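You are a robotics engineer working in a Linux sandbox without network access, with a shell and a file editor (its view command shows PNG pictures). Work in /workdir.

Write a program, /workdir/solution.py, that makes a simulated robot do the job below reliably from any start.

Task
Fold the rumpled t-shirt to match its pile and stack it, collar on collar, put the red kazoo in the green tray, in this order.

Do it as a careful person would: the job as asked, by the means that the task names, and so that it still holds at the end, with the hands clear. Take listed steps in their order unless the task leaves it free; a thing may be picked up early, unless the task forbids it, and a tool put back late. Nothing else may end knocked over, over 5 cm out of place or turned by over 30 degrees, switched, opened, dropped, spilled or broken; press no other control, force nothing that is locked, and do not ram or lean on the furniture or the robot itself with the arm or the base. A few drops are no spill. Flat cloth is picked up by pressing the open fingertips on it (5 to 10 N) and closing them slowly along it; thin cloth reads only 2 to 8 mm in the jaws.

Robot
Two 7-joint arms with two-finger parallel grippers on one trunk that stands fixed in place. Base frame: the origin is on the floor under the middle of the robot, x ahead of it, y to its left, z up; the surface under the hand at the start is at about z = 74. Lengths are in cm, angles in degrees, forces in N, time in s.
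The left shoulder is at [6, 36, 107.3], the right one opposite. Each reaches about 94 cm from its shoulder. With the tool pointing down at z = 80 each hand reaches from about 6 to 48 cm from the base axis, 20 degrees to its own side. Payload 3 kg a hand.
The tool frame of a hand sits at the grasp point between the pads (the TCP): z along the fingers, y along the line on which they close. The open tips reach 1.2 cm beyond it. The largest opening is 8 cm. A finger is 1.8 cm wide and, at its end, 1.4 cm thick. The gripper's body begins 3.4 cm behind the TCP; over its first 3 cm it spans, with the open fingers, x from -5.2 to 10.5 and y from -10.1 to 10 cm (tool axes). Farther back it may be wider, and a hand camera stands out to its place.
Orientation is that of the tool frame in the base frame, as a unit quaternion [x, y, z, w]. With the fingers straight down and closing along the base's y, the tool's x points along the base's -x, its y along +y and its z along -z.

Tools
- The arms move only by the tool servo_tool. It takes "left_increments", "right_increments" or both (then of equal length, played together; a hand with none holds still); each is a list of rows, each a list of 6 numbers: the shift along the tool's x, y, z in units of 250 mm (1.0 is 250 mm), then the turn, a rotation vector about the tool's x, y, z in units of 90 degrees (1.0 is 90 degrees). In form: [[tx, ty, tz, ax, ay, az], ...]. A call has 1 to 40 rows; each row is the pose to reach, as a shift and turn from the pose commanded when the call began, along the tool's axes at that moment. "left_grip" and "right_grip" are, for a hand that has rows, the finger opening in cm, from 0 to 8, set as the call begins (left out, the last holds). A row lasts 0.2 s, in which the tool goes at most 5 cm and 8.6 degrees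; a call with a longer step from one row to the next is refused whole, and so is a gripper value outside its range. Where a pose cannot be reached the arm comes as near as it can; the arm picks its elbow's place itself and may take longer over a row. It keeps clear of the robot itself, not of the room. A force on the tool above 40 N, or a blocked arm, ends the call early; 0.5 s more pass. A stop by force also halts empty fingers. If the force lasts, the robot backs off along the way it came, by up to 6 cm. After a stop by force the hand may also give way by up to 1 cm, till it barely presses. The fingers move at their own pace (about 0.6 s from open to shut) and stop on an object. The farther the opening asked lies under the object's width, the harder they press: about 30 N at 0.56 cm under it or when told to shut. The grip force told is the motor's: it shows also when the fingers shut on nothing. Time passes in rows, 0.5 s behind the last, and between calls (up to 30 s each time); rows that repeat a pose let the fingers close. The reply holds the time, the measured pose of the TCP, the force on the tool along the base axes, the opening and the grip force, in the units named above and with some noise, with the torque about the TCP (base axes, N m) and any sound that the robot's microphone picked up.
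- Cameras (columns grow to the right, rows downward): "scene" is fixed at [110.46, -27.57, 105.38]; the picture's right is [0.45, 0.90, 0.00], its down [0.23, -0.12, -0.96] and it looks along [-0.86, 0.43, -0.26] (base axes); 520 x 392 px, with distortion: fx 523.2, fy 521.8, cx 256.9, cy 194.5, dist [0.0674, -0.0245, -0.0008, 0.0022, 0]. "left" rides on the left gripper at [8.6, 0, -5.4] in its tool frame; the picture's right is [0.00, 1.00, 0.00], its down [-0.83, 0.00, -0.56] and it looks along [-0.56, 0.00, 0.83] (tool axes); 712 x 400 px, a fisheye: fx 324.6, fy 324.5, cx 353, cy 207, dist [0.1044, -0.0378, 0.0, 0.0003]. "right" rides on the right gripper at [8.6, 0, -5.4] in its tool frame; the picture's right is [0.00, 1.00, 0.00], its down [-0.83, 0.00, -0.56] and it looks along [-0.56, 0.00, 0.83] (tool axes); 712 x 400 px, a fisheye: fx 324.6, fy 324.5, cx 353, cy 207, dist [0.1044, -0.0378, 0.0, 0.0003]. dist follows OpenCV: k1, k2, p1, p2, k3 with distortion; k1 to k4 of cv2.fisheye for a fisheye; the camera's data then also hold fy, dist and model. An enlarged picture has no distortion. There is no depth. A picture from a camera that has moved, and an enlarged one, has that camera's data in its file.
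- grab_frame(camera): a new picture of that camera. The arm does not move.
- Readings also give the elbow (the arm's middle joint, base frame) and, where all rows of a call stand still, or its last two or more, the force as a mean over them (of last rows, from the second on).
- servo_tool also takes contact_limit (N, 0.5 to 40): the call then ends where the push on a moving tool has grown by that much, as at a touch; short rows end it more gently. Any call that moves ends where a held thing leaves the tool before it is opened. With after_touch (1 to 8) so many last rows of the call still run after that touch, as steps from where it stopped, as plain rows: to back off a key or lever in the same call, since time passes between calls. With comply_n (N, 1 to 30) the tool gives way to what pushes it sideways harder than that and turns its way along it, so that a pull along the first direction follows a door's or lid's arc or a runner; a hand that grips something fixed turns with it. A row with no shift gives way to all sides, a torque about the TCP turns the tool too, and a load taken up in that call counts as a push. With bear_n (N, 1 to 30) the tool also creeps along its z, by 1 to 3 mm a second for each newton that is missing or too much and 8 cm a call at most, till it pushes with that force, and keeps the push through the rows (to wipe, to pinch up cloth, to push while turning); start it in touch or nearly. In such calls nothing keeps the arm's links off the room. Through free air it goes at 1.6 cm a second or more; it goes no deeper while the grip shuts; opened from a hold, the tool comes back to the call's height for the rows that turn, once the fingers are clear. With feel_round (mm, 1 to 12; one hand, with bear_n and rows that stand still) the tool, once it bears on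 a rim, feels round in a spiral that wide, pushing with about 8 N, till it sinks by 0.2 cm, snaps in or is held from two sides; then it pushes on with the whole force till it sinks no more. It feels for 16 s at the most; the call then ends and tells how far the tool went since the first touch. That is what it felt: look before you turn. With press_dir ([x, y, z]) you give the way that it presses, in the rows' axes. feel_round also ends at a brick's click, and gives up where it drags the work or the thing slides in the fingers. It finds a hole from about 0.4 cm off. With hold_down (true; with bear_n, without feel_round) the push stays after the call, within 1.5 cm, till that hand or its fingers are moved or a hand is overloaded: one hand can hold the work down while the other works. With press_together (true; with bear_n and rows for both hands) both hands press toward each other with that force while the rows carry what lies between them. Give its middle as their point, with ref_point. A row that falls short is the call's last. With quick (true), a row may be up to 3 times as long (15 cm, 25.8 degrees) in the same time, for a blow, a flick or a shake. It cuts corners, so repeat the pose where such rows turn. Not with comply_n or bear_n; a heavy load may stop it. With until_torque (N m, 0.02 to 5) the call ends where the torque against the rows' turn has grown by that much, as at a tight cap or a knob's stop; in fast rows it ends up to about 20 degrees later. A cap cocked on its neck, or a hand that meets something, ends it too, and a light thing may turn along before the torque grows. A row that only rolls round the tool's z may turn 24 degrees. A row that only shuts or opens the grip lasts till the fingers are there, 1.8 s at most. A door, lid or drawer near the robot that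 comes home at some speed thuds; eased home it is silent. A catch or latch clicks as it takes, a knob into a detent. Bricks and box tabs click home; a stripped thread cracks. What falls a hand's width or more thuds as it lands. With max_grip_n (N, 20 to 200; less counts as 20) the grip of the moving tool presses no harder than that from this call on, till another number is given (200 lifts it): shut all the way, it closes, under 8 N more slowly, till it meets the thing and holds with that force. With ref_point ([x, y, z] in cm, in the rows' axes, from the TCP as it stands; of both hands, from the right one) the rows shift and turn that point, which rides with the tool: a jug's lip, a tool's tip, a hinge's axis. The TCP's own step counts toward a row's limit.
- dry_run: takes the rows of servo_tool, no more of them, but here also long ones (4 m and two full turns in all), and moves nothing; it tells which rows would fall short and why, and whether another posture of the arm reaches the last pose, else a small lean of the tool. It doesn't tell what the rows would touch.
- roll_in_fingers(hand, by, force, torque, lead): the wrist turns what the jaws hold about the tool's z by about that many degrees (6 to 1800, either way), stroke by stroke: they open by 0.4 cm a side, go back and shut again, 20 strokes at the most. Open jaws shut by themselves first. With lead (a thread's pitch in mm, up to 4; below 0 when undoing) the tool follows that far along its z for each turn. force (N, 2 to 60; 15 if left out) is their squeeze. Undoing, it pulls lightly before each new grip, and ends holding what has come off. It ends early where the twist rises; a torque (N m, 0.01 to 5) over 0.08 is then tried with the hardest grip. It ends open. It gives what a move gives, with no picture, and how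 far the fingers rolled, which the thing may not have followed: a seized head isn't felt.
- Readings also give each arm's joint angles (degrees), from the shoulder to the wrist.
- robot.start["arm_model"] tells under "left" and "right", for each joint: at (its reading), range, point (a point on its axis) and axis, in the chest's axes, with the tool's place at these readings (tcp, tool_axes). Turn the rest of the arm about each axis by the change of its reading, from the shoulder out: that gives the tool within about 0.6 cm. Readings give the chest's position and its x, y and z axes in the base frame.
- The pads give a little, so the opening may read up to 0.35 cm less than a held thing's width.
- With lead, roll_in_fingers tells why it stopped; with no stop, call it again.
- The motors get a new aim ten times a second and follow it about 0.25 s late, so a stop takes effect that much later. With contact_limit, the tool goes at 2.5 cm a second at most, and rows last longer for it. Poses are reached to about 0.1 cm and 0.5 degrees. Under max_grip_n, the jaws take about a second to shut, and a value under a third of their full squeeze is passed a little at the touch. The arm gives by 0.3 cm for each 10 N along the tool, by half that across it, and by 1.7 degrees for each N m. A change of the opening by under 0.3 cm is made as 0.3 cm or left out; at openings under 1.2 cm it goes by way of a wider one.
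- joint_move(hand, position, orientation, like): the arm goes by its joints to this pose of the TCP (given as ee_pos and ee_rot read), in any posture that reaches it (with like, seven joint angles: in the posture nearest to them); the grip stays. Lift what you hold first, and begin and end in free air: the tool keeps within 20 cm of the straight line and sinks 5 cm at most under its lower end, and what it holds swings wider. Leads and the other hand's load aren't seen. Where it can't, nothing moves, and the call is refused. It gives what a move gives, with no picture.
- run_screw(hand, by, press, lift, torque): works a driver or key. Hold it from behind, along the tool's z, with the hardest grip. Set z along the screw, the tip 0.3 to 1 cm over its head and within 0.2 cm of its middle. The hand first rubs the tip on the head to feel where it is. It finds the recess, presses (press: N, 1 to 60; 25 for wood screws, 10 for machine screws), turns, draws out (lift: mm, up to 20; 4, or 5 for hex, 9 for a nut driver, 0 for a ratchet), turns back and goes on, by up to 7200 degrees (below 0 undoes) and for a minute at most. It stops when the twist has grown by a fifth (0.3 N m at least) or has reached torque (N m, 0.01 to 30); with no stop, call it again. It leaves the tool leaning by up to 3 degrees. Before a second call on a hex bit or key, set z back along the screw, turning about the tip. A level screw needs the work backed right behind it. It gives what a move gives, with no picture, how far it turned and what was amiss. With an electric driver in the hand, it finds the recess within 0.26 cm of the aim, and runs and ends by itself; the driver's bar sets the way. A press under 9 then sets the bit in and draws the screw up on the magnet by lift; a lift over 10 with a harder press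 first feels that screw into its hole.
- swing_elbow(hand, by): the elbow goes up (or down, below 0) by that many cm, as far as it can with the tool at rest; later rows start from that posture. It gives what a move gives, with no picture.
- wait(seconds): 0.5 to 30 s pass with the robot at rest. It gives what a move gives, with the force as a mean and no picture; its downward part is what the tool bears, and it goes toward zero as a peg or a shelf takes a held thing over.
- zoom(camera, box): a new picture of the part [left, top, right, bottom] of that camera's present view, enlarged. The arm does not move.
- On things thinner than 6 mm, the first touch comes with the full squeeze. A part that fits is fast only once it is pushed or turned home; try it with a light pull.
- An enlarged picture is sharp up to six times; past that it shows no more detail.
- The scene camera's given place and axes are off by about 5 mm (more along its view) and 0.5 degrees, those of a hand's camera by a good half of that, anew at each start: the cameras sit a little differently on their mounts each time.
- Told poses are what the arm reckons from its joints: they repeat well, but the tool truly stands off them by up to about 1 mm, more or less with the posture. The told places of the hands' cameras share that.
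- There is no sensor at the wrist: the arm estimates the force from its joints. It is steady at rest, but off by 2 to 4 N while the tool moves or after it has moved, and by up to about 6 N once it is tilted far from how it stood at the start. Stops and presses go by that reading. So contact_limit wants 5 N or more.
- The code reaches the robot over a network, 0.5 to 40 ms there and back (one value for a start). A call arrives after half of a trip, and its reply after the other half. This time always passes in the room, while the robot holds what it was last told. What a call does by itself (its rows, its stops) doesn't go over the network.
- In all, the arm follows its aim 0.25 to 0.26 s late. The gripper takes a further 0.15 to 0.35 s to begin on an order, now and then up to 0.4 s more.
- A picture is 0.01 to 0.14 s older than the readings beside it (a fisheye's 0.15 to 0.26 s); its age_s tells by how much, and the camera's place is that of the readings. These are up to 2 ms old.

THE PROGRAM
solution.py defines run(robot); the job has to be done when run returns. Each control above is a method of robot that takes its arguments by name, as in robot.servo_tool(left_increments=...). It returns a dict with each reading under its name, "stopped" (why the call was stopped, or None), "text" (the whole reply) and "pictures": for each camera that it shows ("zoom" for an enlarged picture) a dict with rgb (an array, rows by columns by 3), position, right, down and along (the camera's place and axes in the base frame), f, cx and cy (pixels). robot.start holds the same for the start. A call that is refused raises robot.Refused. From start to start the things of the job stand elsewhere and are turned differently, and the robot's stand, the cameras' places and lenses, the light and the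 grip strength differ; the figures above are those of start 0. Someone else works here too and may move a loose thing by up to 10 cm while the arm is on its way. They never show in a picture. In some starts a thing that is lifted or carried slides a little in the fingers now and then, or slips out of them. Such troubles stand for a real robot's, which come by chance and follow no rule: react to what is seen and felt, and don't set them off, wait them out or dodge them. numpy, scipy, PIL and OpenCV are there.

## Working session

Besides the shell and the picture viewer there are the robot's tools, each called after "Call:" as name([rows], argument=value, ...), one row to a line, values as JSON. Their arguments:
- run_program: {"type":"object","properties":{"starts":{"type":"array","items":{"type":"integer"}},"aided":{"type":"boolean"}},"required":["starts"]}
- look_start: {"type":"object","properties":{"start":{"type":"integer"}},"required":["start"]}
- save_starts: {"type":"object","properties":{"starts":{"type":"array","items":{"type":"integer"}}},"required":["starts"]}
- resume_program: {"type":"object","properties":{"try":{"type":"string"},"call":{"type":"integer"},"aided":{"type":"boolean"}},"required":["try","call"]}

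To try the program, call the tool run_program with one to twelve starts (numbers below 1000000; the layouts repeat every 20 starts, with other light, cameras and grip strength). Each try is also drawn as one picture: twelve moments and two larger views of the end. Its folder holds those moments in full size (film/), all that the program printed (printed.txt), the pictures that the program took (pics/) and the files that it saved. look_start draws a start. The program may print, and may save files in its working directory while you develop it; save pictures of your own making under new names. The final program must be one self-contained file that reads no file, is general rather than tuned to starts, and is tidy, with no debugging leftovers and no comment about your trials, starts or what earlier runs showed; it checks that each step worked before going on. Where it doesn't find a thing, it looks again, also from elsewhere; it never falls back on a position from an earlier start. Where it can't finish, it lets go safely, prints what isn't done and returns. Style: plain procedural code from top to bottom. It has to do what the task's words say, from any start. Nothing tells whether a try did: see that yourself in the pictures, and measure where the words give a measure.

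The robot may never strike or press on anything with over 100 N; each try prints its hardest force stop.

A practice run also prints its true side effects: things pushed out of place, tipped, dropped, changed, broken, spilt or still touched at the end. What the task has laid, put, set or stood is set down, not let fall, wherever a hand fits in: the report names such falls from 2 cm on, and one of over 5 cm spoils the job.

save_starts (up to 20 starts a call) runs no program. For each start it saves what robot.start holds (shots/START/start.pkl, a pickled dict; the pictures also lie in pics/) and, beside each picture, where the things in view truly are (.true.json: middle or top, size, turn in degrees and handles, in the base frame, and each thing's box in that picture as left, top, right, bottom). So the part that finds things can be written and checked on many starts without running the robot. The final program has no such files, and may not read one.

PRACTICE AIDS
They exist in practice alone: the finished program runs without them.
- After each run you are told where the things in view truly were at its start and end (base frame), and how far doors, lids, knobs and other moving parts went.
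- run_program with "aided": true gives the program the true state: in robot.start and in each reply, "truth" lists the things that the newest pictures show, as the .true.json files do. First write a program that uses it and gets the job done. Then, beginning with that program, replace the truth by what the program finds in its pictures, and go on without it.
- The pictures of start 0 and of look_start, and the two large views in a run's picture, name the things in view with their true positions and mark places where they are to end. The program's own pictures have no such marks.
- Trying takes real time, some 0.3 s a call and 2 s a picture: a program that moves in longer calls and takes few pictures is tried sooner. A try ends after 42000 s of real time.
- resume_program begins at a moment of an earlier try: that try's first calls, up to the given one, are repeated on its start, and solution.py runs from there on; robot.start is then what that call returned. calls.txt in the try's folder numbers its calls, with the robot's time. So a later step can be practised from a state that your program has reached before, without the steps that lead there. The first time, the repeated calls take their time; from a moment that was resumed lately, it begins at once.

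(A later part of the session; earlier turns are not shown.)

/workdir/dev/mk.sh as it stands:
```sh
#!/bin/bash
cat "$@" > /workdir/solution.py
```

```bash
cd /workdir; cat src/d_fold.py src/e_kazoo.py src/f_run.py src/hook.py; cat src/mk.sh
```

```text
# ---------------------------------------------------------------- folding

def mirrored(point, origin, normal):
    return point - 2 * ((point - origin) @ normal) * normal


def carry_over(poses, goals, low):
    """For each hand the arch from its pinch to its goal, which it reaches at the height low."""
    paths = {}
    for hand, pose in poses.items():
        shift = goals[hand] - pose[:2]
        peak = 0.4 * length(shift)
        paths[hand] = [pose_at(hand, pose[:2] + part * shift, max(pose[2] + rise * peak, low + lift), pose[3], (1 - part) * pose[4:])
                       for part, rise, lift in ((0.2, 0.55, 0.5), (0.5, 1, 1.2), (0.8, 0.55, 0.8), (1, 0, 0))]
    return paths


def fold_side(shirt, side, crease):
    """Fold one side and its sleeve over the line through two points, the first at the hem."""
    (hem, _), (cuff, _) = corners_of(shirt, side)
    if hem is None or cuff is None:
        return False
    inward = across(unit(heading(crease[1] - crease[0])))
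    inward *= np.sign((crease[0] - cuff) @ inward)
    hem = hem - 0.5 * inward
    places = dict(zip(HANDS, sorted([hem, cuff], key=lambda place: -place[1])))
    goals = {hand: mirrored(place, crease[0], inward) - OVER * inward for hand, place in places.items()}
    options = {hand: pinch_poses(hand, place, heading(inward) + 90, freedom=50) for hand, place in places.items()}
    poses = choose(options, lambda poses: carry_over(poses, goals, TABLE + 2.7))
    print("  side", side, "places", places, "goals", goals, "crease", crease.round(1).tolist())
    if not poses or not pinch(poses, 3.2) or not move(carry_over(poses, goals, TABLE + 2.7), 2.5):
        return False
    let_go({hand: 3 * inward for hand in HANDS}, 2.4)
    return True


OVER = 1.5


def in_shirt(fit, points):
    return (points - fit[2]) @ np.linalg.inv(fit[:2])


def crease_seen(fit, edge, side):
    """How far out the outline runs on a folded side, at the hem and at the shoulder."""
    u, v = in_shirt(fit, edge).T
    chosen = (side * u > 4) & (v > 4) & (v < 35)
    return np.polyval(np.polyfit(v[chosen], side * u[chosen], 1), [0, 40])


def fold_sides(shirt):
    """Fold both sides in to the pile's width, a little narrower at the hem so that it stays hidden."""
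    half = now["pile"]["wide"] / 2 + np.array([-0.8, 0.3])
    first = 1 if shirt["fit"][0, 0] < 0 else -1
    if not fold_side(shirt, first, placed(shirt["fit"], np.column_stack([first * half, [0, 40]]))):
        return None
    picture, mask = see_shirt(28, 58)
    features = [contour_of(mask), dark_lines(picture, mask, TABLE + 0.4)]
    pattern = [(points[first * points[:, 0] < 4], normals[first * points[:, 0] < 4]) for points, normals in PATTERN]
    fit = shirt["fit"]
    for _ in range(2):
        fit = refined(fit, features, pattern)[0]
    seen = crease_seen(fit, features[0][0], first)
    print("  first crease", seen.round(1), "wanted", half.round(1), "moved", (placed(fit, [0, 20]) - placed(shirt["fit"], [0, 20])).round(1))
    half = half - np.clip(0.5 * (seen - half), -1, 1)
    if not fold_side({"fit": fit, "mask": mask}, -first, placed(fit, np.column_stack([-first * half, [0, 40]]))):
        return None
    return heading(fit[1])


def measure(mask, toward):
    """Middle, length, width and direction of the rectangle round a patch, the direction being near a given one."""
    _, _, _, angle = box(mask)
    angle = toward + wrap(angle - toward, 90)
    local = turned(GRID[mask], -angle)
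    low, high = np.percentile(local, [0.3, 99.7], axis=0)
    return turned((low + high) / 2, angle), *(high - low), angle


def strip_axis(mask, toward):
    """The middle of the strip's hem, its direction and length, and its sides at places along it."""
    angle = toward
    for _ in range(2):
        v, u = turned(GRID[mask], -angle).T
        start, end = np.percentile(v, [0.5, 99.8])
        stations = np.linspace(start + 2.5, end - 5, 12)
        sides = np.array([[u[abs(v - s) < 1].min(), u[abs(v - s) < 1].max()] for s in stations])
        slope, offset = np.polyfit(stations, sides.mean(1), 1)
        hem = turned([start, offset + slope * start], angle)
        angle += np.degrees(np.arctan(slope))
    return hem, angle, end - start, sides - (offset + slope * stations)[:, None]


def fold_in_half(toward):
    """Fold the hem up over the back, to the pile's length."""
    _, mask = see_shirt(27, 58)
    hem, angle, long, sides = strip_axis(mask, toward)
    print("  strip", hem.round(1), round(angle, 1), round(long, 1), sides.round(1).T.tolist())
    up = unit(angle)
    crease = hem + (long - now["pile"]["long"]) * up
    variant = now["id"] % 3
    poses = None
    if variant == 2:
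        for k in (1, -1):
            places = {hand: hem + 1.3 * up + k * SIDE[hand] * 7 * across(up) for hand in HANDS}
            goals = {hand: mirrored(place, crease, up) - HALF_OVER * up for hand, place in places.items()}
            options = {hand: pinch_poses(hand, place, angle + 90, freedom=0) for hand, place in places.items()}
            poses = choose(options, lambda poses: carry_over(poses, goals, TABLE + 3.4))
            if poses:
                break
        width = 4
    if not poses:
        variant = now["id"] % 3 % 2
        place = hem + (1.4, 2.0)[variant] * up
        width = (4, 7)[variant]
        goal = mirrored(place, crease, up) - (HALF_OVER, HALF_OVER - 0.5)[variant] * up
        for hand in ("right", "left"):
            goals = {hand: goal}
            poses = choose({hand: pinch_poses(hand, place, angle + (90, 0)[variant], freedom=0)},
                           lambda poses: carry_over(poses, goals, TABLE + 3.4))
            if poses:
                break
    print("  half variant", variant, goals)
    if not poses or not pinch(poses, width) or not move(carry_over(poses, goals, TABLE + 3.4), 3):
        return None
    let_go({hand: 3 * up for hand in poses}, (3, 6, 3)[variant])
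    now["shirt"] = crease + 11 * up
    return angle


HALF_OVER = 3.0


# ---------------------------------------------------------------- stacking

def carry_to_pile(edge, toward, goal, angle, floor, flip):
    """Pinch the middle of the fold, let the shirt hang and lay it on the pile with its fold at the goal."""
    pile = now["pile"]
    up, out = unit(toward), unit(angle)
    place = edge + GRIP_IN * up
    end = goal + GRIP_IN * out
    hang = pile["long"] - 2
    top = pile["top"] + hang + 5

    def way(poses):
        pose = poses["right"]
        yaw = easy_yaw("right", end, pose[3] + angle - toward + 180 * flip, 360)
        return {"right": [
            pose_at("right", place + 5 * up, floor + 16, pose[3]),
            pose_at("right", place + 8 * up, top, pose[3]),
            pose_at("right", end + (hang + 2) * out, top, yaw),
            pose_at("right", end + (hang + 2) * out, top - 3.5, yaw),
            pose_at("right", end + (0.62 * hang + 1) * out, pile["top"] + 0.62 * hang + 2, yaw, 14 * out),
            pose_at("right", end + 3 * out, pile["top"] + 5, yaw, 26 * out),
            pose_at("right", end, pile["top"] + 3.3, yaw, 26 * out)]}

    poses = choose({"right": pinch_poses("right", place, toward + 90, z=floor + 2.8, freedom=0)}, way)
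    print("  carry", poses and [p.round(1).tolist() for p in way(poses)["right"]])
    if not poses or not pinch(poses, 5, thick=True) or not move(way(poses), [3, 3, 3.5, 1, 3, 3, 1.5]):
        return False
    let_go({"right": -1.5 * out}, 3.5)
    return True


GRIP_IN = 1.8


def stack(toward):
    """Turn the folded shirt over onto the pile, and set it again if it does not lie true."""
    pile = now["pile"]
    read_pile(look("right", pile["middle"], 38), pile["top"], pile["middle"])
    pile = now["pile"]
    picture, _ = see_shirt(19, 44)
    mask = patches(coloured(from_above(picture, TABLE + 1), "orange") & (length(GRID - now["shirt"]) < 20) & ~now["board"], 100)[0]
    middle, long, wide, angle = measure(mask, toward)
    print("  packet", middle.round(1), round(long, 1), round(wide, 1), round(angle, 1), "fill %.2f" % (mask.sum() * CELL ** 2 / long / wide))
    out = unit(pile["angle"])
    goal, aim = pile["middle"] - long / 2 * out, pile["angle"]
    if not carry_to_pile(middle - long / 2 * unit(angle), angle, goal, aim, TABLE, True):
        return False
    for attempt in range(2):
        move({"right": [raised("right", 10)]}, 4.8)
        move({"right": [view_pose("right", pile["middle"], 42)] * 3}, 9, grip=8)
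        picture = snap("right", rectangle(pile["middle"], 0, 44, 44))
        region = patches(coloured(from_above(picture, pile["top"] + 0.5), "orange") & now["table"], 100)[0]
        printed = read_print(picture, pile["top"] + 1.8, region)
        print("  on pile", printed, "pile", pile, "union", measure(region, pile["angle"]))
        if printed is None or attempt:
            break
        centre = printed[0] + (COLLAR[1] - PRINT[1] - long / 2) * unit(printed[1])
        edge = centre - long / 2 * unit(printed[1])
        print("  error", turned(centre - pile["middle"], -pile["angle"]).round(1), wrap(printed[1] - pile["angle"]))
        if length(centre - pile["middle"]) < 1 and abs(wrap(printed[1] - pile["angle"])) < 4:
            break
        if not carry_to_pile(edge, printed[1], goal - 0.7 * (centre - pile["middle"]), aim, pile["top"], False):
            return False
    return True


# ---------------------------------------------------------------- the kazoo

def spot(picture, colour, z):
    """The box round the largest patch of a colour on the table, or None."""
    found = things_of(from_above(picture, z), colour)
    return box(found[0]) if found else None


def find(colour, z, near):
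    """Look for a thing round its last place, then from farther off."""
    for shift, height in (([0, 0], 38), ([0, -14], 50), ([8, 12], 50), ([-8, 0], 54)):
        found = spot(look("left", near + shift, height), colour, z)
        if found is not None:
            return found
    raise Failed(f"the {colour} thing was not found")


def inside(kazoo, tray):
    ends = turned(kazoo[0] + np.outer([-0.5, 0.5], kazoo[1] * unit(kazoo[3])) - tray[0], -tray[3])
    return bool((abs(ends) < np.array([tray[1], tray[2]]) / 2).all())


def pick_kazoo(kazoo, floor):
    """Take the kazoo across its middle, following it if it is moved."""
    for _ in range(4):
        place, yaw = kazoo[0], easy_yaw("left", kazoo[0], kazoo[3])
        if not move({"left": [pose_at("left", place, TABLE + 16, yaw)] * 3}, 8, grip=4.6):
            return False
        kazoo = spot(snap("left"), "red", floor + 1.2)
        if kazoo is None:
            return False
        if length(kazoo[0] - place) < 1.5 and abs(wrap(kazoo[3] - yaw, 180)) < 10:
            break
    else:
        return False
    place, yaw = kazoo[0], yaw + wrap(kazoo[3] - yaw, 180)
    low = pose_at("left", place, floor + 1.6, yaw)
    if not (move({"left": [low + [0, 0, 4, 0, 0, 0]]}, 3) and move({"left": [low]}, 0.5, contact_limit=8)):
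        move({"left": [raised("left", 10)]}, 3)
        return False
    move({"left": [low] * 2}, 1, grip=0, max_grip_n=20)
    move({"left": [raised("left", 3), raised("left", 12)]}, [1.5, 3])
    return gap("left") > 1


def set_kazoo_down(tray):
    """Lower the kazoo along the tray until it rests on the tray's floor, and let go."""
    yaw = now["left"][3] + wrap(tray[3] - now["left"][3], 180)
    if abs(yaw - easy_yaw("left", tray[0], yaw)) > 1:
        yaw = easy_yaw("left", tray[0], yaw)
    for _ in range(3):
        beside = tray[0] + 15 * across(unit(yaw)) * np.sign(across(unit(yaw)) @ (SHOULDER["left"][:2] - tray[0]) * -1)
        move({"left": [view_pose("left", beside, 36, yaw, 24)] * 3}, 4.8)
        seen = spot(snap("left"), "green", TABLE + 1.25)
        if seen is not None and seen[1] * seen[2] > 0.85 * tray[1] * tray[2]:
            tray = seen
        yaw += wrap(tray[3] - yaw, 180)
        move({"left": [pose_at("left", tray[0], z, yaw) for z in (TABLE + 12, TABLE + 6)]}, [4.8, 3])
        if gap("left") < 1:
            return
        move({"left": [pose_at("left", tray[0], TABLE + 1.7, yaw)]}, 0.4, contact_limit=6)
        if now["left"][2] < TABLE + 3.2:
            break
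        move({"left": [raised("left", 10)]}, 3)
    move({"left": [now["left"]]}, 1, grip=4.2)
    move({"left": [raised("left", 3), raised("left", 14)]}, [1.5, 4])


def put_kazoo_in_tray():
    near = GRID[now["things"]].mean(0)
    for _ in range(5):
        tray = find("green", TABLE + 1.25, near)
        kazoo = spot(snap("left"), "red", TABLE + 1.2) or find("red", TABLE + 1.2, near)
        if inside(kazoo, tray):
            return
        if pick_kazoo(kazoo, TABLE):
            set_kazoo_down(tray)
        near = tray[0]
    raise Failed("the red kazoo is not in the green tray")


def run(robot):
    now.update(robot=robot, reply=robot.start)
    now.update({hand: measured(hand, 0) for hand in HANDS})
    try:
        find_pile(*survey())
        print(now["pile"])
        shirt = spread(4)
        toward = fold_sides(shirt)
        if toward is not None:
            toward = fold_in_half(toward)
        if toward is None or not stack(toward):
            print("FOLD FAILED")
            put_down()
            see_shirt()
    except Failed as error:
        print("FAILED", error)
    move({"right": [raised("right", 8), rest_pose("right")]}, 9)
    put_kazoo_in_tray()
    move({"left": [rest_pose("left")]}, 9)
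    print("end")


# ======== development harness ========
import os, pickle, time, traceback
cv2.setNumThreads(1)
_log = []
def print(*a, **k):
    if not _log: _log.append(open('log.txt', 'w'))
    _log[0].write(' '.join(str(x) for x in a) + '\n'); _log[0].flush()
class Spy:
    def __init__(s, robot):
        s.r = robot; s.start = robot.start; s.Refused = robot.Refused; s.n = 0; s.T = robot.start.get('truth'); s.cpu = time.process_time()
    def __getattr__(s, name):
        def call(**k):
            import sys
            f = sys._getframe(1); names = []
            while f and f.f_code.co_name != 'run': names.append(f.f_code.co_name); f = f.f_back
            t = time.time(); cpu = time.process_time() - s.cpu
            r = getattr(s.r, name)(**k); s.n += 1; s.cpu = time.process_time()
            who = '<'.join(n for n in names[:4] if n not in ('move', 'snap'))
            if name == 'dry_run': return r
            if r.get('pictures') and name in ('grab_frame', 'zoom'):
                s.T = r.get('truth'); pic = next(iter(r['pictures'].values()))
                pickle.dump((pic, s.T, {h: now[h] for h in HANDS}), open(f'p{s.n:03d}_{names[1] if len(names)>1 else ""}.pkl', 'wb'))
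                T = [x for x in s.T or [] if x['name'] == 'orange t-shirt']
                print(f'[{s.n}] PIC {who} cpu {cpu:.1f}', {k: v for k, v in T[0].items() if k not in ('name',)} if T else '', 'PILE', [(t['centre'], t['yaw']) for t in s.T or [] if t['name'].startswith('folded') and t['centre'][2] > 76.5])
            else:
                out = []
                for h in HANDS:
                    if h + '_increments' in k:
                        rows = k[h + '_increments']; e = np.array(r[h + '_ee_pos']) - (now[h][:3] + frame(now[h]).apply(np.array(rows[-1][:3]) * 25))
                        out.append(f"{h[0]}{np.round(r[h+'_ee_pos'],1).tolist()} e{np.round(e,1).tolist()} F{r[h+'_ft_force']} g{r[h+'_finger_gap']}/{r[h+'_finger_force']}")
                extra = [l for l in r['text'].split('\n') if l and not l.startswith(('left', 'right', 'time_s', 'chest'))]
                print(f"[{s.n}] t{r['time_s']} n{len(rows) if out else 0} real{time.time()-t:.0f} cpu{cpu:.1f} {who}", ' '.join(out), extra or '', 'STOP' if r['stopped'] else '')
            return r
        return call
_run = run
def run(robot):
    now['id'] = int(os.getcwd().split('start')[-1].split('_')[0])
    try: _run(Spy(robot))
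    except Exception: print(traceback.format_exc())
#!/bin/bash
cd /workdir/src; cat a_base.py b_table.py c_shirt.py d_cloth.py d_fold.py e_kazoo.py f_run.py $1 > ../solution.py
```

```bash
cd /workdir; cat src/x0.py src/x1.py src/x2.py src/xr.py; cat dev/sheet2.py dev/last.sh dev/mg.py
```

```text
def dev_state(folder):
    import glob, pickle
    p0, p1 = (pickle.load(open(glob.glob(f'/workdir/runs/{folder}/p00{k}*')[0], 'rb'))[0] for k in (2, 4))
    image = from_above(p0, TABLE); now['table'] = table_top(p0, image)
    shirts = sorted(patches(coloured(image, "orange") & now["table"], 150), key=squareness)
    now["things"] = grown(np.any(sum([things_of(image, colour) for colour in ("green", "red", "blue")], []), 0), 0.3)
    read_pile(p1, pile_height(p0, p1, grown(shirts[-1], 3)), GRID[shirts[-1]].mean(0))
    now["robot"].start = pickle.load(open(f'/workdir/shots/{int(folder.split("start")[1]) % 20}/start.pkl', 'rb'))


def close_pair(places, z=TABLE + 1.3):
    """Poses for two pinches a hand's width apart, with the cameras facing away from each other."""
    line = heading(places["left"] - places["right"])
    line = 90 + wrap(line - 90)
    for lean in (8, 16):
        yield {"left": np.array([*places["left"], z + 0.004 * lean, line - 180, *(-lean * unit(line))]),
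               "right": np.array([*places["right"], z + 0.004 * lean, line, *(lean * unit(line))])}


def arch(poses, goals, low):
    paths = {}
    for hand, pose in poses.items():
        shift = goals[hand] - pose[:2]
        peak = 0.4 * length(shift)
        paths[hand] = [pose_at(hand, pose[:2] + part * shift, max(pose[2] + rise * peak, low + lift), pose[3], pose[4:])
                       for part, rise, lift in ((0.2, 0.55, 0.5), (0.5, 1, 1.2), (0.8, 0.55, 0.8), (1, 0, 0))]
    return paths


def fold_shoulders(toward, over=3.0):
    _, mask = see_shirt(27, 58)
    hem, angle, long, sides = strip_axis(mask, toward)
    up = unit(angle)
    v, u = turned(GRID[mask] - hem, -angle).T
    spots = []
    for k, edge in zip((-1, 1), sides[-1]):
        u0 = edge - 2.0 * k
        spots.append(hem + turned([v[abs(u - u0) < 0.5].max() - 1.9, u0], angle))
    crease = hem + (long - now["pile"]["long"]) * up
    print("  strip", hem.round(1), round(angle, 1), round(long, 1), np.round(spots, 1).tolist())
    for order in (spots, spots[::-1]):
        places = dict(zip(HANDS, order))
        goals = {hand: mirrored(place, crease, up) + over * up for hand, place in places.items()}
        for poses in close_pair(places):
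            paths = arch(poses, goals, TABLE + 3.4)
            text = now["robot"].dry_run(**{hand + "_increments": increments(hand, approach(hand, poses[hand])[::3] + paths[hand]) for hand in HANDS})["text"]
            print("  dry", {h: p.round().tolist() for h, p in poses.items()}, text[:300])
            if "short" not in text:
                if not pinch(poses, 5) or not move(paths, 3):
                    return None
                let_go({hand: -2.5 * up for hand in HANDS}, 3.5)
                now["shirt"] = crease - 11 * up
                return angle + 180


def corner_drag(toward, wheel=18.0, low=2.4, high=3.2, lean=0, peek=True):
    pile = now["pile"]
    picture, _ = see_shirt(19, 44)
    mask = patches(coloured(from_above(picture, TABLE + 1), "orange") & (length(GRID - now["shirt"]) < 20) & ~now["board"], 100)[0]
    middle, long, wide, angle = measure(mask, toward)
    print("  packet", middle.round(1), round(long, 1), round(wide, 1), round(angle, 1), "fill %.2f" % (mask.sum() * CELL ** 2 / long / wide))
    local = np.array([-long / 2 + 1.7, -wide / 2 + 1.7])
    place, end = middle + turned(local, angle), pile["middle"] + turned(local, pile["angle"])
    first, last = angle + heading(local), pile["angle"] + heading(local)
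    a, b = place - wheel * unit(first), end - wheel * unit(last)
    t = np.linspace(0, 1, 25)[:, None]
    k = length(b - a) / 2.8
    c = [a, a + k * unit(first), b - k * unit(last), b]
    rear = (1 - t) ** 3 * c[0] + 3 * t * (1 - t) ** 2 * c[1] + 3 * t * t * (1 - t) * c[2] + t ** 3 * c[3]
    tangent = (1 - t) ** 2 * (c[1] - c[0]) + 2 * t * (1 - t) * (c[2] - c[1]) + t * t * (c[3] - c[2])
    angles = np.unwrap(heading(tangent.T), period=360)
    spots = rear + wheel * unit(angles).T
    turn = angles - angles[0]
    poses = choose({"right": pinch_poses("right", place, first + 90, turn[-1], freedom=0)})
    out = abs(turned(spots - pile["middle"], -pile["angle"])) - [pile["long"] / 2, pile["wide"] / 2]
    out = np.where(out.max(1) > 0, length(np.maximum(out, 0)), out.max(1))
    out = np.minimum.accumulate(out)
    heights = np.interp(out, [-6, -2, 2.5, 9], [pile["top"] + low, pile["top"] + high, pile["top"] + high, TABLE + low])
    way = [pose_at("right", s, z, poses["right"][3] + d, -lean * unit(h)) for s, z, d, h in zip(spots, heights, turn, angles)]
    print("  way", np.round(way[::3], 1).tolist())
    if not pinch(poses, 5):
        return False
    stops = [int(np.argmax(out < 8)), int(np.argmax(out < -4)), 25] if peek else [25]
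    begin = 1
    for stop in stops:
        paths = {"right": way[begin:stop]}
        if peek:
            eye = pose_at("left", [40, 8], 112, -50)
            paths["left"] = [now["left"] + (eye - now["left"]) * (n + 1) / (stop - begin) for n in range(stop - begin)]
        move(paths, 3.5)
        begin = stop
        if peek:
            snap("left")
    let_go({"right": 1.5 * unit(last)}, 3.5)
    return True


def see_pile():
    pile = now["pile"]
    move({"right": [raised("right", 8)] + [view_pose("right", pile["middle"], 42)] * 3}, 9, grip=8)
    return snap("right", rectangle(pile["middle"], 0, 44, 44))


def run(robot):
    now.update(robot=robot, reply=robot.start)
    now.update({hand: measured(hand, 0) for hand in HANDS})
    find_pile(*survey())
    toward = fold_shoulders(fold_sides(spread(4)))
    corner_ramp(toward, [(-16, -2.3), (-4, 7), (8, 11), (15, 11), (21, 8), (27, 3.2)])
    see_pile()
    dev_state("008_start10"); print(now['pile'])


def dev_state(folder):
    import glob, pickle
    p0, p1 = (pickle.load(open(glob.glob(f'/workdir/runs/{folder}/p00{k}*')[0], 'rb'))[0] for k in (2, 4))
    image = from_above(p0, TABLE); now['table'] = table_top(p0, image)
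    shirts = sorted(patches(coloured(image, "orange") & now["table"], 150), key=squareness)
    now["things"] = grown(np.any(sum([things_of(image, colour) for colour in ("green", "red", "blue")], []), 0), 0.3)
    read_pile(p1, pile_height(p0, p1, grown(shirts[-1], 3)), GRID[shirts[-1]].mean(0))
    now["robot"].start = pickle.load(open(f'/workdir/shots/{int(folder.split("start")[1]) % 20}/start.pkl', 'rb'))


def close_pairs(spots, z=TABLE + 1.3):
    """Poses for two pinches a hand's width apart, with the cameras facing away from each other."""
    middle = np.mean(spots, 0)
    ahead = heading(middle - [6, 0])
    line = heading(spots[0] - spots[1])
    easy = 90 - 1.5 * ahead
    orders = sorted([(90 + wrap(line - 90), spots), (90 + wrap(line + 90), spots[::-1])], key=lambda o: abs(o[0] - easy))
    for skew, lean in ((0.3, 20), (0.5, 20), (0.3, 30), (0, 10)):
        for line, order in orders:
            if abs(line - 90) < 110:
                yaw = line + skew * (90 - line)
                yield {hand: np.array([*place, z + 0.004 * lean, yaw - 180 * (hand == "left"), *(-SIDE[hand] * lean * unit(yaw))])
                       for hand, place in zip(HANDS, order)}


def staged(hand, pose):
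    return pose + [0, 13 * SIDE[hand], 20, 0, 0, 0]


def arch(poses, goals, low):
    paths = {}
    for hand, pose in poses.items():
        shift = goals[hand] - pose[:2]
        peak = 0.4 * length(shift)
        paths[hand] = [pose_at(hand, pose[:2] + part * shift, max(pose[2] + rise * peak, low + lift), pose[3], pose[4:])
                       for part, rise, lift in ((0.2, 0.55, 0.5), (0.5, 1, 1.2), (0.8, 0.55, 0.8), (1, 0, 0))]
    return paths


def fold_shoulders(toward, over=3.0):
    _, mask = see_shirt(27, 58)
    hem, angle, long, sides = strip_axis(mask, toward)
    up = unit(angle)
    v, u = turned(GRID[mask] - hem, -angle).T
    spots = []
    for k, edge in zip((-1, 1), sides[-1]):
        u0 = edge - 2.0 * k
        spots.append(hem + turned([v[abs(u - u0) < 0.5].max() - 1.9, u0], angle))
    crease = hem + (long - now["pile"]["long"]) * up
    print("  strip", hem.round(1), round(angle, 1), round(long, 1), np.round(spots, 1).tolist())
    for poses in close_pairs(spots):
        goals = {hand: mirrored(pose[:2], crease, up) + over * up for hand, pose in poses.items()}
        paths = arch(poses, goals, TABLE + 3.4)
        text = now["robot"].dry_run(**{hand + "_increments": increments(hand, [staged(hand, poses[hand])] + approach(hand, poses[hand])[::3] + paths[hand]) for hand in HANDS})["text"]
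        print("  dry", {h: p.round().tolist() for h, p in poses.items()}, text[:300])
        if "short" not in text:
            move({hand: [staged(hand, poses[hand])] for hand in HANDS}, 9, grip=5)
            if not pinch(poses, 5) or not move(paths, 3):
                return None
            let_go({hand: -2.5 * up for hand in HANDS}, 3.5)
            move({hand: [raised(hand, 8), staged(hand, now[hand])] for hand in HANDS}, 9)
            now["shirt"] = crease - 11 * up
            return angle + 180


def corner_drag(toward, wheel=18.0, low=2.4, high=3.2, lean=0, peek=True):
    pile = now["pile"]
    picture, _ = see_shirt(19, 44)
    mask = patches(coloured(from_above(picture, TABLE + 1), "orange") & (length(GRID - now["shirt"]) < 20) & ~now["board"], 100)[0]
    middle, long, wide, angle = measure(mask, toward)
    print("  packet", middle.round(1), round(long, 1), round(wide, 1), round(angle, 1), "fill %.2f" % (mask.sum() * CELL ** 2 / long / wide))
    local = np.array([-long / 2 + 1.7, -wide / 2 + 1.7])
    place, end = middle + turned(local, angle), pile["middle"] + turned(local, pile["angle"])
    first, last = angle + heading(local), pile["angle"] + heading(local)
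    a, b = place - wheel * unit(first), end - wheel * unit(last)
    t = np.linspace(0, 1, 25)[:, None]
    k = length(b - a) / 2.8
    c = [a, a + k * unit(first), b - k * unit(last), b]
    rear = (1 - t) ** 3 * c[0] + 3 * t * (1 - t) ** 2 * c[1] + 3 * t * t * (1 - t) * c[2] + t ** 3 * c[3]
    tangent = (1 - t) ** 2 * (c[1] - c[0]) + 2 * t * (1 - t) * (c[2] - c[1]) + t * t * (c[3] - c[2])
    angles = np.unwrap(heading(tangent.T), period=360)
    spots = rear + wheel * unit(angles).T
    turn = angles - angles[0]
    poses = choose({"right": pinch_poses("right", place, first + 90, turn[-1], freedom=0)})
    out = abs(turned(spots - pile["middle"], -pile["angle"])) - [pile["long"] / 2, pile["wide"] / 2]
    out = np.where(out.max(1) > 0, length(np.maximum(out, 0)), out.max(1))
    out = np.minimum.accumulate(out)
    heights = np.interp(out, [-6, -2, 2.5, 9], [pile["top"] + low, pile["top"] + high, pile["top"] + high, TABLE + low])
    way = [pose_at("right", s, z, poses["right"][3] + d, -lean * unit(h)) for s, z, d, h in zip(spots, heights, turn, angles)]
    print("  way", np.round(way[::3], 1).tolist())
    if not pinch(poses, 5):
        return False
    stops = [int(np.argmax(out < 8)), int(np.argmax(out < -4)), 25] if peek else [25]
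    begin = 1
    for stop in stops:
        paths = {"right": way[begin:stop]}
        if peek:
            eye = pose_at("left", [40, 8], 112, -50)
            paths["left"] = [now["left"] + (eye - now["left"]) * (n + 1) / (stop - begin) for n in range(stop - begin)]
        move(paths, 3.5)
        begin = stop
        if peek:
            snap("left")
    let_go({"right": 1.5 * unit(last)}, 3.5)
    return True


def see_pile():
    pile = now["pile"]
    move({"right": [raised("right", 8)] + [view_pose("right", pile["middle"], 42)] * 3}, 9, grip=8)
    return snap("right", rectangle(pile["middle"], 0, 44, 44))




def peek():
    pile = now["pile"]
    return snap("left", rectangle(pile["middle"] + [5, 6], 0, 50, 50))


def corner_ramp(toward, profile, wheel=18.0, stops=(0, 10, 19)):
    pile = now["pile"]
    picture, _ = see_shirt(19, 44)
    mask = patches(coloured(from_above(picture, TABLE + 1), "orange") & (length(GRID - now["shirt"]) < 20) & ~now["board"], 100)[0]
    middle, long, wide, angle = measure(mask, toward)
    label, _ = read_print(picture, TABLE + 2, mask)
    edge = middle - long / 2 * unit(angle)
    long = (label - edge) @ unit(angle) + COLLAR[1] - PRINT[1]
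    middle = edge + long / 2 * unit(angle)
    print("  packet", middle.round(1), round(long, 1), round(wide, 1), round(angle, 1))
    local = np.array([-long / 2 + 1.7, -wide / 2 + 1.7])
    place, end = middle + turned(local, angle), pile["middle"] + turned(local, pile["angle"])
    first, last = angle + heading(local), pile["angle"] + heading(local)
    a, b = place - wheel * unit(first), end - wheel * unit(last)
    t = np.linspace(0, 1, 31)[:, None]
    k = length(b - a) / 2.8
    c = [a, a + k * unit(first), b - k * unit(last), b]
    rear = (1 - t) ** 3 * c[0] + 3 * t * (1 - t) ** 2 * c[1] + 3 * t * t * (1 - t) * c[2] + t ** 3 * c[3]
    tangent = (1 - t) ** 2 * (c[1] - c[0]) + 2 * t * (1 - t) * (c[2] - c[1]) + t * t * (c[3] - c[2])
    angles = np.unwrap(heading(tangent.T), period=360)
    spots = rear + wheel * unit(angles).T
    turn = angles - angles[0]
    poses = choose({"right": pinch_poses("right", place, first + 90, turn[-1], z=TABLE + 1.6, freedom=0)})
    run = np.cumsum(np.append(0, length(np.diff(spots, axis=0))))
    past = run - run[-1] + 27
    heights = pile["top"] + np.interp(past, *np.array(profile).T)
    way = [pose_at("right", s, z, poses["right"][3] + d) for s, z, d in zip(spots, heights, turn)]
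    print("  way", np.round(way[::4], 1)[:, :4].tolist())
    if not pinch(poses, 5):
        return False
    begin = 1
    for stop in [int(np.argmax(past > s)) + 1 for s in stops] + [31]:
        paths = {"right": way[begin:stop]}
        if begin == 1:
            eye = pose_at("left", [42, -3], 112, -70, 10 * unit(-70))
            paths["left"] = [now["left"] + (eye - now["left"]) * (n + 1) / (stop - begin) for n in range(stop - begin)]
        move(paths, 3.9)
        begin = stop
        if stop < 31:
            peek()
    let_go({"right": 1.5 * unit(last)}, 3.5)
    move({"left": [rest_pose("left")]}, 9)
    return True

def run(robot):
    now.update(robot=robot, reply=robot.start)
    now.update({hand: measured(hand, -30 * (hand == "left")) for hand in HANDS})
    dev_state("008_start10")
    now["shirt"] = np.array([51.0, -10])
    toward = fold_shoulders(-78)
    corner_ramp(toward, [(-16, -2.3), (-4, 7), (8, 11), (15, 11), (21, 8), (27, 3.2)])
    see_pile()
"""usage: sheet2.py run starts [filter] [cols] : top views of every picture, with truth marks"""
import pickle,glob,numpy as np,cv2,sys,os
exec(open('/workdir/src/a_base.py').read())
def grid(ims,cols,out='/workdir/dev/t.png'):
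    h=max(i.shape[0] for i in ims); w=max(i.shape[1] for i in ims)
    ims=[np.pad(i,((0,h-i.shape[0]),(0,w-i.shape[1]),(0,0))) for i in ims]
    while len(ims)%cols: ims.append(np.zeros_like(ims[0]))
    cv2.imwrite(out,np.vstack([np.hstack(ims[k:k+cols]) for k in range(0,len(ims),cols)]))
def top(f,size=256,half=32,z=74.5):
    pic,T,H=pickle.load(open(f,'rb')); T=[t for t in T or [] if t['name']=='orange t-shirt']
    if T: c=np.array(T[0]['centre'][:2]); z=max(z,T[0]['centre'][2])
    else:
        a=np.array(pic['along']); c=(pic['position']+a*(74-pic['position'][2])/a[2])[:2]
    k=size/2/half; g=c+half-np.stack(np.meshgrid(*[np.arange(size)/k]*2,indexing='ij'),-1)
    im=np.clip(from_above(pic,z,g)[...,::-1]*150,0,255).astype(np.uint8).copy()
    if T:
        for n,p in zip('HhSsN',T[0]['own_corners']+[T[0]['neck']]):
            q=((c+half-p[:2])*k)[::-1].astype(int); cv2.putText(im,n,(int(q[0])-4,int(q[1])+4),0,0.35,(255,255,255),1)
    cv2.putText(im,f.split('start')[1].replace('.pkl','')[:22],(3,12),0,0.42,(255,255,0),1)
    return im
if __name__=='__main__':
    run=sys.argv[1]; flt=(sys.argv[3] if len(sys.argv)>3 else 'see_shirt,stack').split(','); cols=int(sys.argv[4]) if len(sys.argv)>4 else 0
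    size=int(sys.argv[5]) if len(sys.argv)>5 else 200; half=float(sys.argv[6]) if len(sys.argv)>6 else 32
    rows=[[top(f,size,half) for f in sorted(glob.glob(f'/workdir/runs/{run}_start{s}/p*.pkl')) if any(x in f.split('/')[-1] for x in flt)] for s in sys.argv[2].split(',')]
    if cols: grid(sum(rows,[]),cols)
    else:
        n=max(map(len,rows)); grid(sum([r+[np.zeros((size,size,3),np.uint8)]*(n-len(r)) for r in rows],[]),n)
#!/bin/bash
# show the log and the pictures of the latest run
cd /workdir; d=$(ls -td runs/* | head -1); echo $d; sed -E "s/\{'centre': (\[[^]]*\]), 'corners': (.*), 'top_z': ([0-9.]+), 'own.*PILE/c\1 top \3 PILE/; s/ real[0-9]+ cpu[0-9.]+//; s/ e\[[^]]*\]//g" $d/log.txt | cut -c1-${1:-200}
python3 - $d ${2:-0} <<'PY'
import sys,glob
exec(open('dev/sheet2.py').read().split("if __name__")[0])
ims=[]
for f in sorted(glob.glob(sys.argv[1]+'/p*.pkl'))[int(sys.argv[2]):]:
    if any(k in f for k in ('see_','look')): ims.append(top(f,400,19))
    else:
        pic=pickle.load(open(f,'rb'))[0]; im=np.clip(pic['rgb'][...,::-1]*(150/np.median(pic['rgb'])),0,255).astype(np.uint8); h,w=im.shape[:2]; k=min(h,w)
        ims.append(cv2.resize(im[(h-k)//2:(h+k)//2,(w-k)//2:(w+k)//2],(400,400)))
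grid(ims,min(len(ims),4 if len(ims)!=6 else 3))
PY
import sys,cv2,numpy as np
fs=sys.argv[2:]; cols=int(sys.argv[1]); W=1400//cols
ims=[]
for f in fs:
    i=cv2.imread(f); k=min(W/i.shape[1],W*0.75/i.shape[0]); i=cv2.resize(i,None,fx=k,fy=k,interpolation=cv2.INTER_AREA)
    i=np.pad(i,((0,int(W*0.75)+1-i.shape[0]),(0,W+1-i.shape[1]),(0,0))); cv2.putText(i,'/'.join(f.split('/')[-3:])[-34:],(3,14),0,0.42,(0,255,255),1); ims.append(i)
while len(ims)%cols: ims.append(ims[0]*0)
cv2.imwrite('/workdir/dev/t.png',np.vstack([np.hstack(ims[k:k+cols]) for k in range(0,len(ims),cols)]))
```

```bash
cd /workdir; python3 dev/sheet2.py 008 2,4,8,11 see_shirt,hang 0 170 34; for s in 2 4 8 11; do echo == $s; grep -E "flat\?|FAILED|STOP" runs/008_start$s/log.txt | cut -c1-220; done
```

```text
== 2
  flat? [ 8.7 99.   0.5 99. ] overlap 0.26 front False score 30 missing 481 out 0
[17] t39.9 n15 real128 cpu0.0 lay_out<hang_and_spread<spread l[25.6, -4.0, 109.9] e[0.0, -2.4, -0.1] F[0.3, -3.6, -0.2] g0.4/26.7 r[25.7, -51.2, 110.0] e[0.1, 2.4, 0.0] F[0.3, 4.1, -1.0] g0.36/8.1 ["stopped in row 12 (le
  flat? [99.   2.6 99.   5.3] overlap 0.34 front False score 50 missing 483 out 73
[32] t81.7 n14 real67 cpu0.0 lay_out<hang_and_spread<spread l[25.7, -3.5, 110.1] e[0.1, -1.9, 0.1] F[0.0, -3.7, -0.1] g0.2/27.1 r[25.6, -51.7, 110.0] e[0.0, 1.9, 0.0] F[0.3, 3.8, -1.5] g0.4/27.3 ["stopped in row 12 (left
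  flat? [ 2.2 99.   0.9  0.7] overlap 0.50 front False score 72 missing 354 out 36
  flat? [1.1 2.3 1.2 5.4] overlap 0.89 front True score 106 missing 10 out 0
[53] t133.6 n12 real67 cpu0.0 lay_out<spread_by_side<spread l[61.1, -1.1, 124.4] e[1.2, -1.7, 0.1] F[0.8, -3.0, 0.0] g0.43/27.2 r[82.9, -27.0, 124.2] e[-1.4, 1.5, -0.2] F[-1.7, 4.1, -1.8] g0.36/26.8 ["stopped in row 10 (
  flat? [ 0.7  4.8  0.6 10.1] overlap 0.86 front False score 109 missing 0 out 6
FAILED the shirt could not be spread flat
[69] t158.8 n5 real6 cpu0.0 pick_kazoo<put_kazoo_in_tray l[59.4, 5.3, 87.6] e[0.1, -0.2, 0.1] F[-1.5, -1.1, -0.2] g1.58/0.1 ['heard: thud', 'stopped in row 5 (left hand): the held thing left the tool; the commanded pose 
[85] t182.1 n11 real13 cpu0.0 set_kazoo_down<put_kazoo_in_tray l[45.4, 5.5, 76.1] e[0.0, 0.0, 0.4] F[-1.1, -0.3, 2.0] g2.71/15.9 ["stopped in row 11 (left hand): the force on the tool changed by as much as was asked; the
== 4
  flat? [99.   3.8 99.  99. ] overlap 0.26 front False score 32 missing 566 out 0
[17] t33.1 n20 real118 cpu0.0 lay_out<hang_and_spread<spread l[32.1, 16.6, 110.0] e[0.1, -5.6, -0.0] F[-1.4, -2.0, -1.2] g0.25/42.2 r[32.0, -24.2, 110.0] e[0.0, 5.6, -0.0] F[1.7, 2.9, 0.8] g0.47/42.2 ["stopped in row 10 
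  flat? [ 3.4  1.9 10.5 99. ] overlap 0.42 front False score 59 missing 390 out 0
[32] t72.0 n16 real96 cpu0.0 lay_out<hang_and_spread<spread l[31.9, 18.3, 110.0] e[-0.1, -2.5, 0.0] F[-0.2, -2.4, -0.9] g0.38/13.5 r[32.0, -28.6, 110.0] e[0.0, 2.6, 0.0] F[1.8, 4.5, -1.1] g0.38/41.6 ["stopped in row 13 (
  flat? [99.  99.   1.1  0.6] overlap 0.34 front False score 53 missing 586 out 0
[53] t110.2 n12 real65 cpu0.0 lay_out<hang_and_spread<spread l[32.1, 18.7, 110.0] e[0.1, -2.1, 0.0] F[1.0, -3.3, -0.4] g0.39/42.3 r[32.1, -28.9, 109.9] e[0.1, 2.3, -0.1] F[1.5, 3.7, 0.4] g0.35/12.0 ["stopped in row 9 (ri
  flat? [ 1.6  5.5  0.7 99. ] overlap 0.39 front False score 53 missing 410 out 0
[72] t150.0 n13 real41 cpu0.0 lay_out<hang_and_spread<spread l[31.9, 19.2, 110.0] e[-0.1, -1.7, -0.0] F[0.3, -0.8, -0.1] g0.41/42.1 r[31.9, -29.5, 110.1] e[-0.1, 1.7, 0.1] F[1.7, 1.2, 0.5] g0.38/13.2 ["stopped in row 11 
  flat? [99.   0.5  0.1  0.6] overlap 0.66 front False score 95 missing 256 out 0
FAILED the shirt could not be spread flat
[90] t180.3 n11 real11 cpu0.0 set_kazoo_down<put_kazoo_in_tray l[34.8, 20.1, 76.2] e[0.0, -0.0, 0.5] F[0.5, 0.5, 0.6] g2.16/19.8 ["stopped in row 11 (left hand): the force on the tool changed by as much as was asked; the
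== 8
  flat? [99.   3.5 99.  99. ] overlap 0.25 front False score 32 missing 578 out 0
[17] t37.9 n25 real105 cpu0.0 lay_out<hang_and_spread<spread l[31.6, 14.2, 110.0] e[-0.0, -8.0, -0.0] F[0.2, -5.6, 0.0] g0.36/12.7 r[31.7, -21.8, 110.0] e[0.1, 8.0, 0.0] F[-1.0, 2.9, -0.7] g0.44/35.7 ["stopped in row 11 
  flat? [ 2.4  0.6 99.  99. ] overlap 0.51 front False score 68 missing 315 out 0
  flat? [99.   2.9  4.7  1.6] overlap 0.72 front False score 88 missing 136 out 12
  flat? [99.   3.1  4.5  1.6] overlap 0.72 front False score 86 missing 141 out 13
  flat? [99.   2.7  4.8  1.7] overlap 0.72 front False score 87 missing 138 out 12
FAILED the shirt could not be spread flat
[47] t99.5 n8 real8 cpu0.0 pick_kazoo<put_kazoo_in_tray l[51.1, 24.2, 76.8] e[-0.0, 0.0, 1.2] F[2.1, -0.2, 2.3] g4.6/0.1 ["stopped in row 8 (left hand): the force on the tool changed by as much as was asked; the commande
== 11
  flat? [99.   1.9 99.  99. ] overlap 0.22 front False score 29 missing 567 out 0
[17] t35.4 n18 real106 cpu0.0 lay_out<hang_and_spread<spread l[31.4, 18.1, 109.9] e[0.0, -4.1, -0.1] F[1.4, -1.8, -1.3] g0.4/20.5 r[31.4, -25.7, 110.0] e[0.0, 4.1, -0.0] F[0.9, 2.4, -1.3] g0.43/21.2 ["stopped in row 11 (
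  flat? [ 0.8  1.1  1.8 99. ] overlap 0.59 front False score 91 missing 243 out 0
[27] t65.2 n8 real69 cpu0.0 lay_out<spread_by_side<spread l[81.1, 10.8, 124.6] e[-0.0, -0.2, 0.2] F[2.5, -2.6, -0.5] g0.43/6.2 r[81.1, -26.7, 124.5] e[-0.1, 0.3, 0.1] F[-0.3, 4.2, -1.0] g0.33/20.5 ["stopped in row 8 (lef
  flat? [99.   3.1 99.  99. ] overlap 0.17 front False score 36 missing 662 out 0
  flat? [99.   2.2 99.  99. ] overlap 0.17 front False score 37 missing 655 out 0
  flat? [99.   3.1 99.  99. ] overlap 0.17 front False score 37 missing 659 out 0
FAILED the shirt could not be spread flat
[85] t95.1 n11 real16 cpu0.0 set_kazoo_down<put_kazoo_in_tray l[39.2, 22.8, 76.2] e[0.1, 0.0, 0.5] F[-0.1, -0.6, 1.1] g2.21/21.3 ["stopped in row 11 (left hand): the force on the tool changed by as much as was asked; the
```

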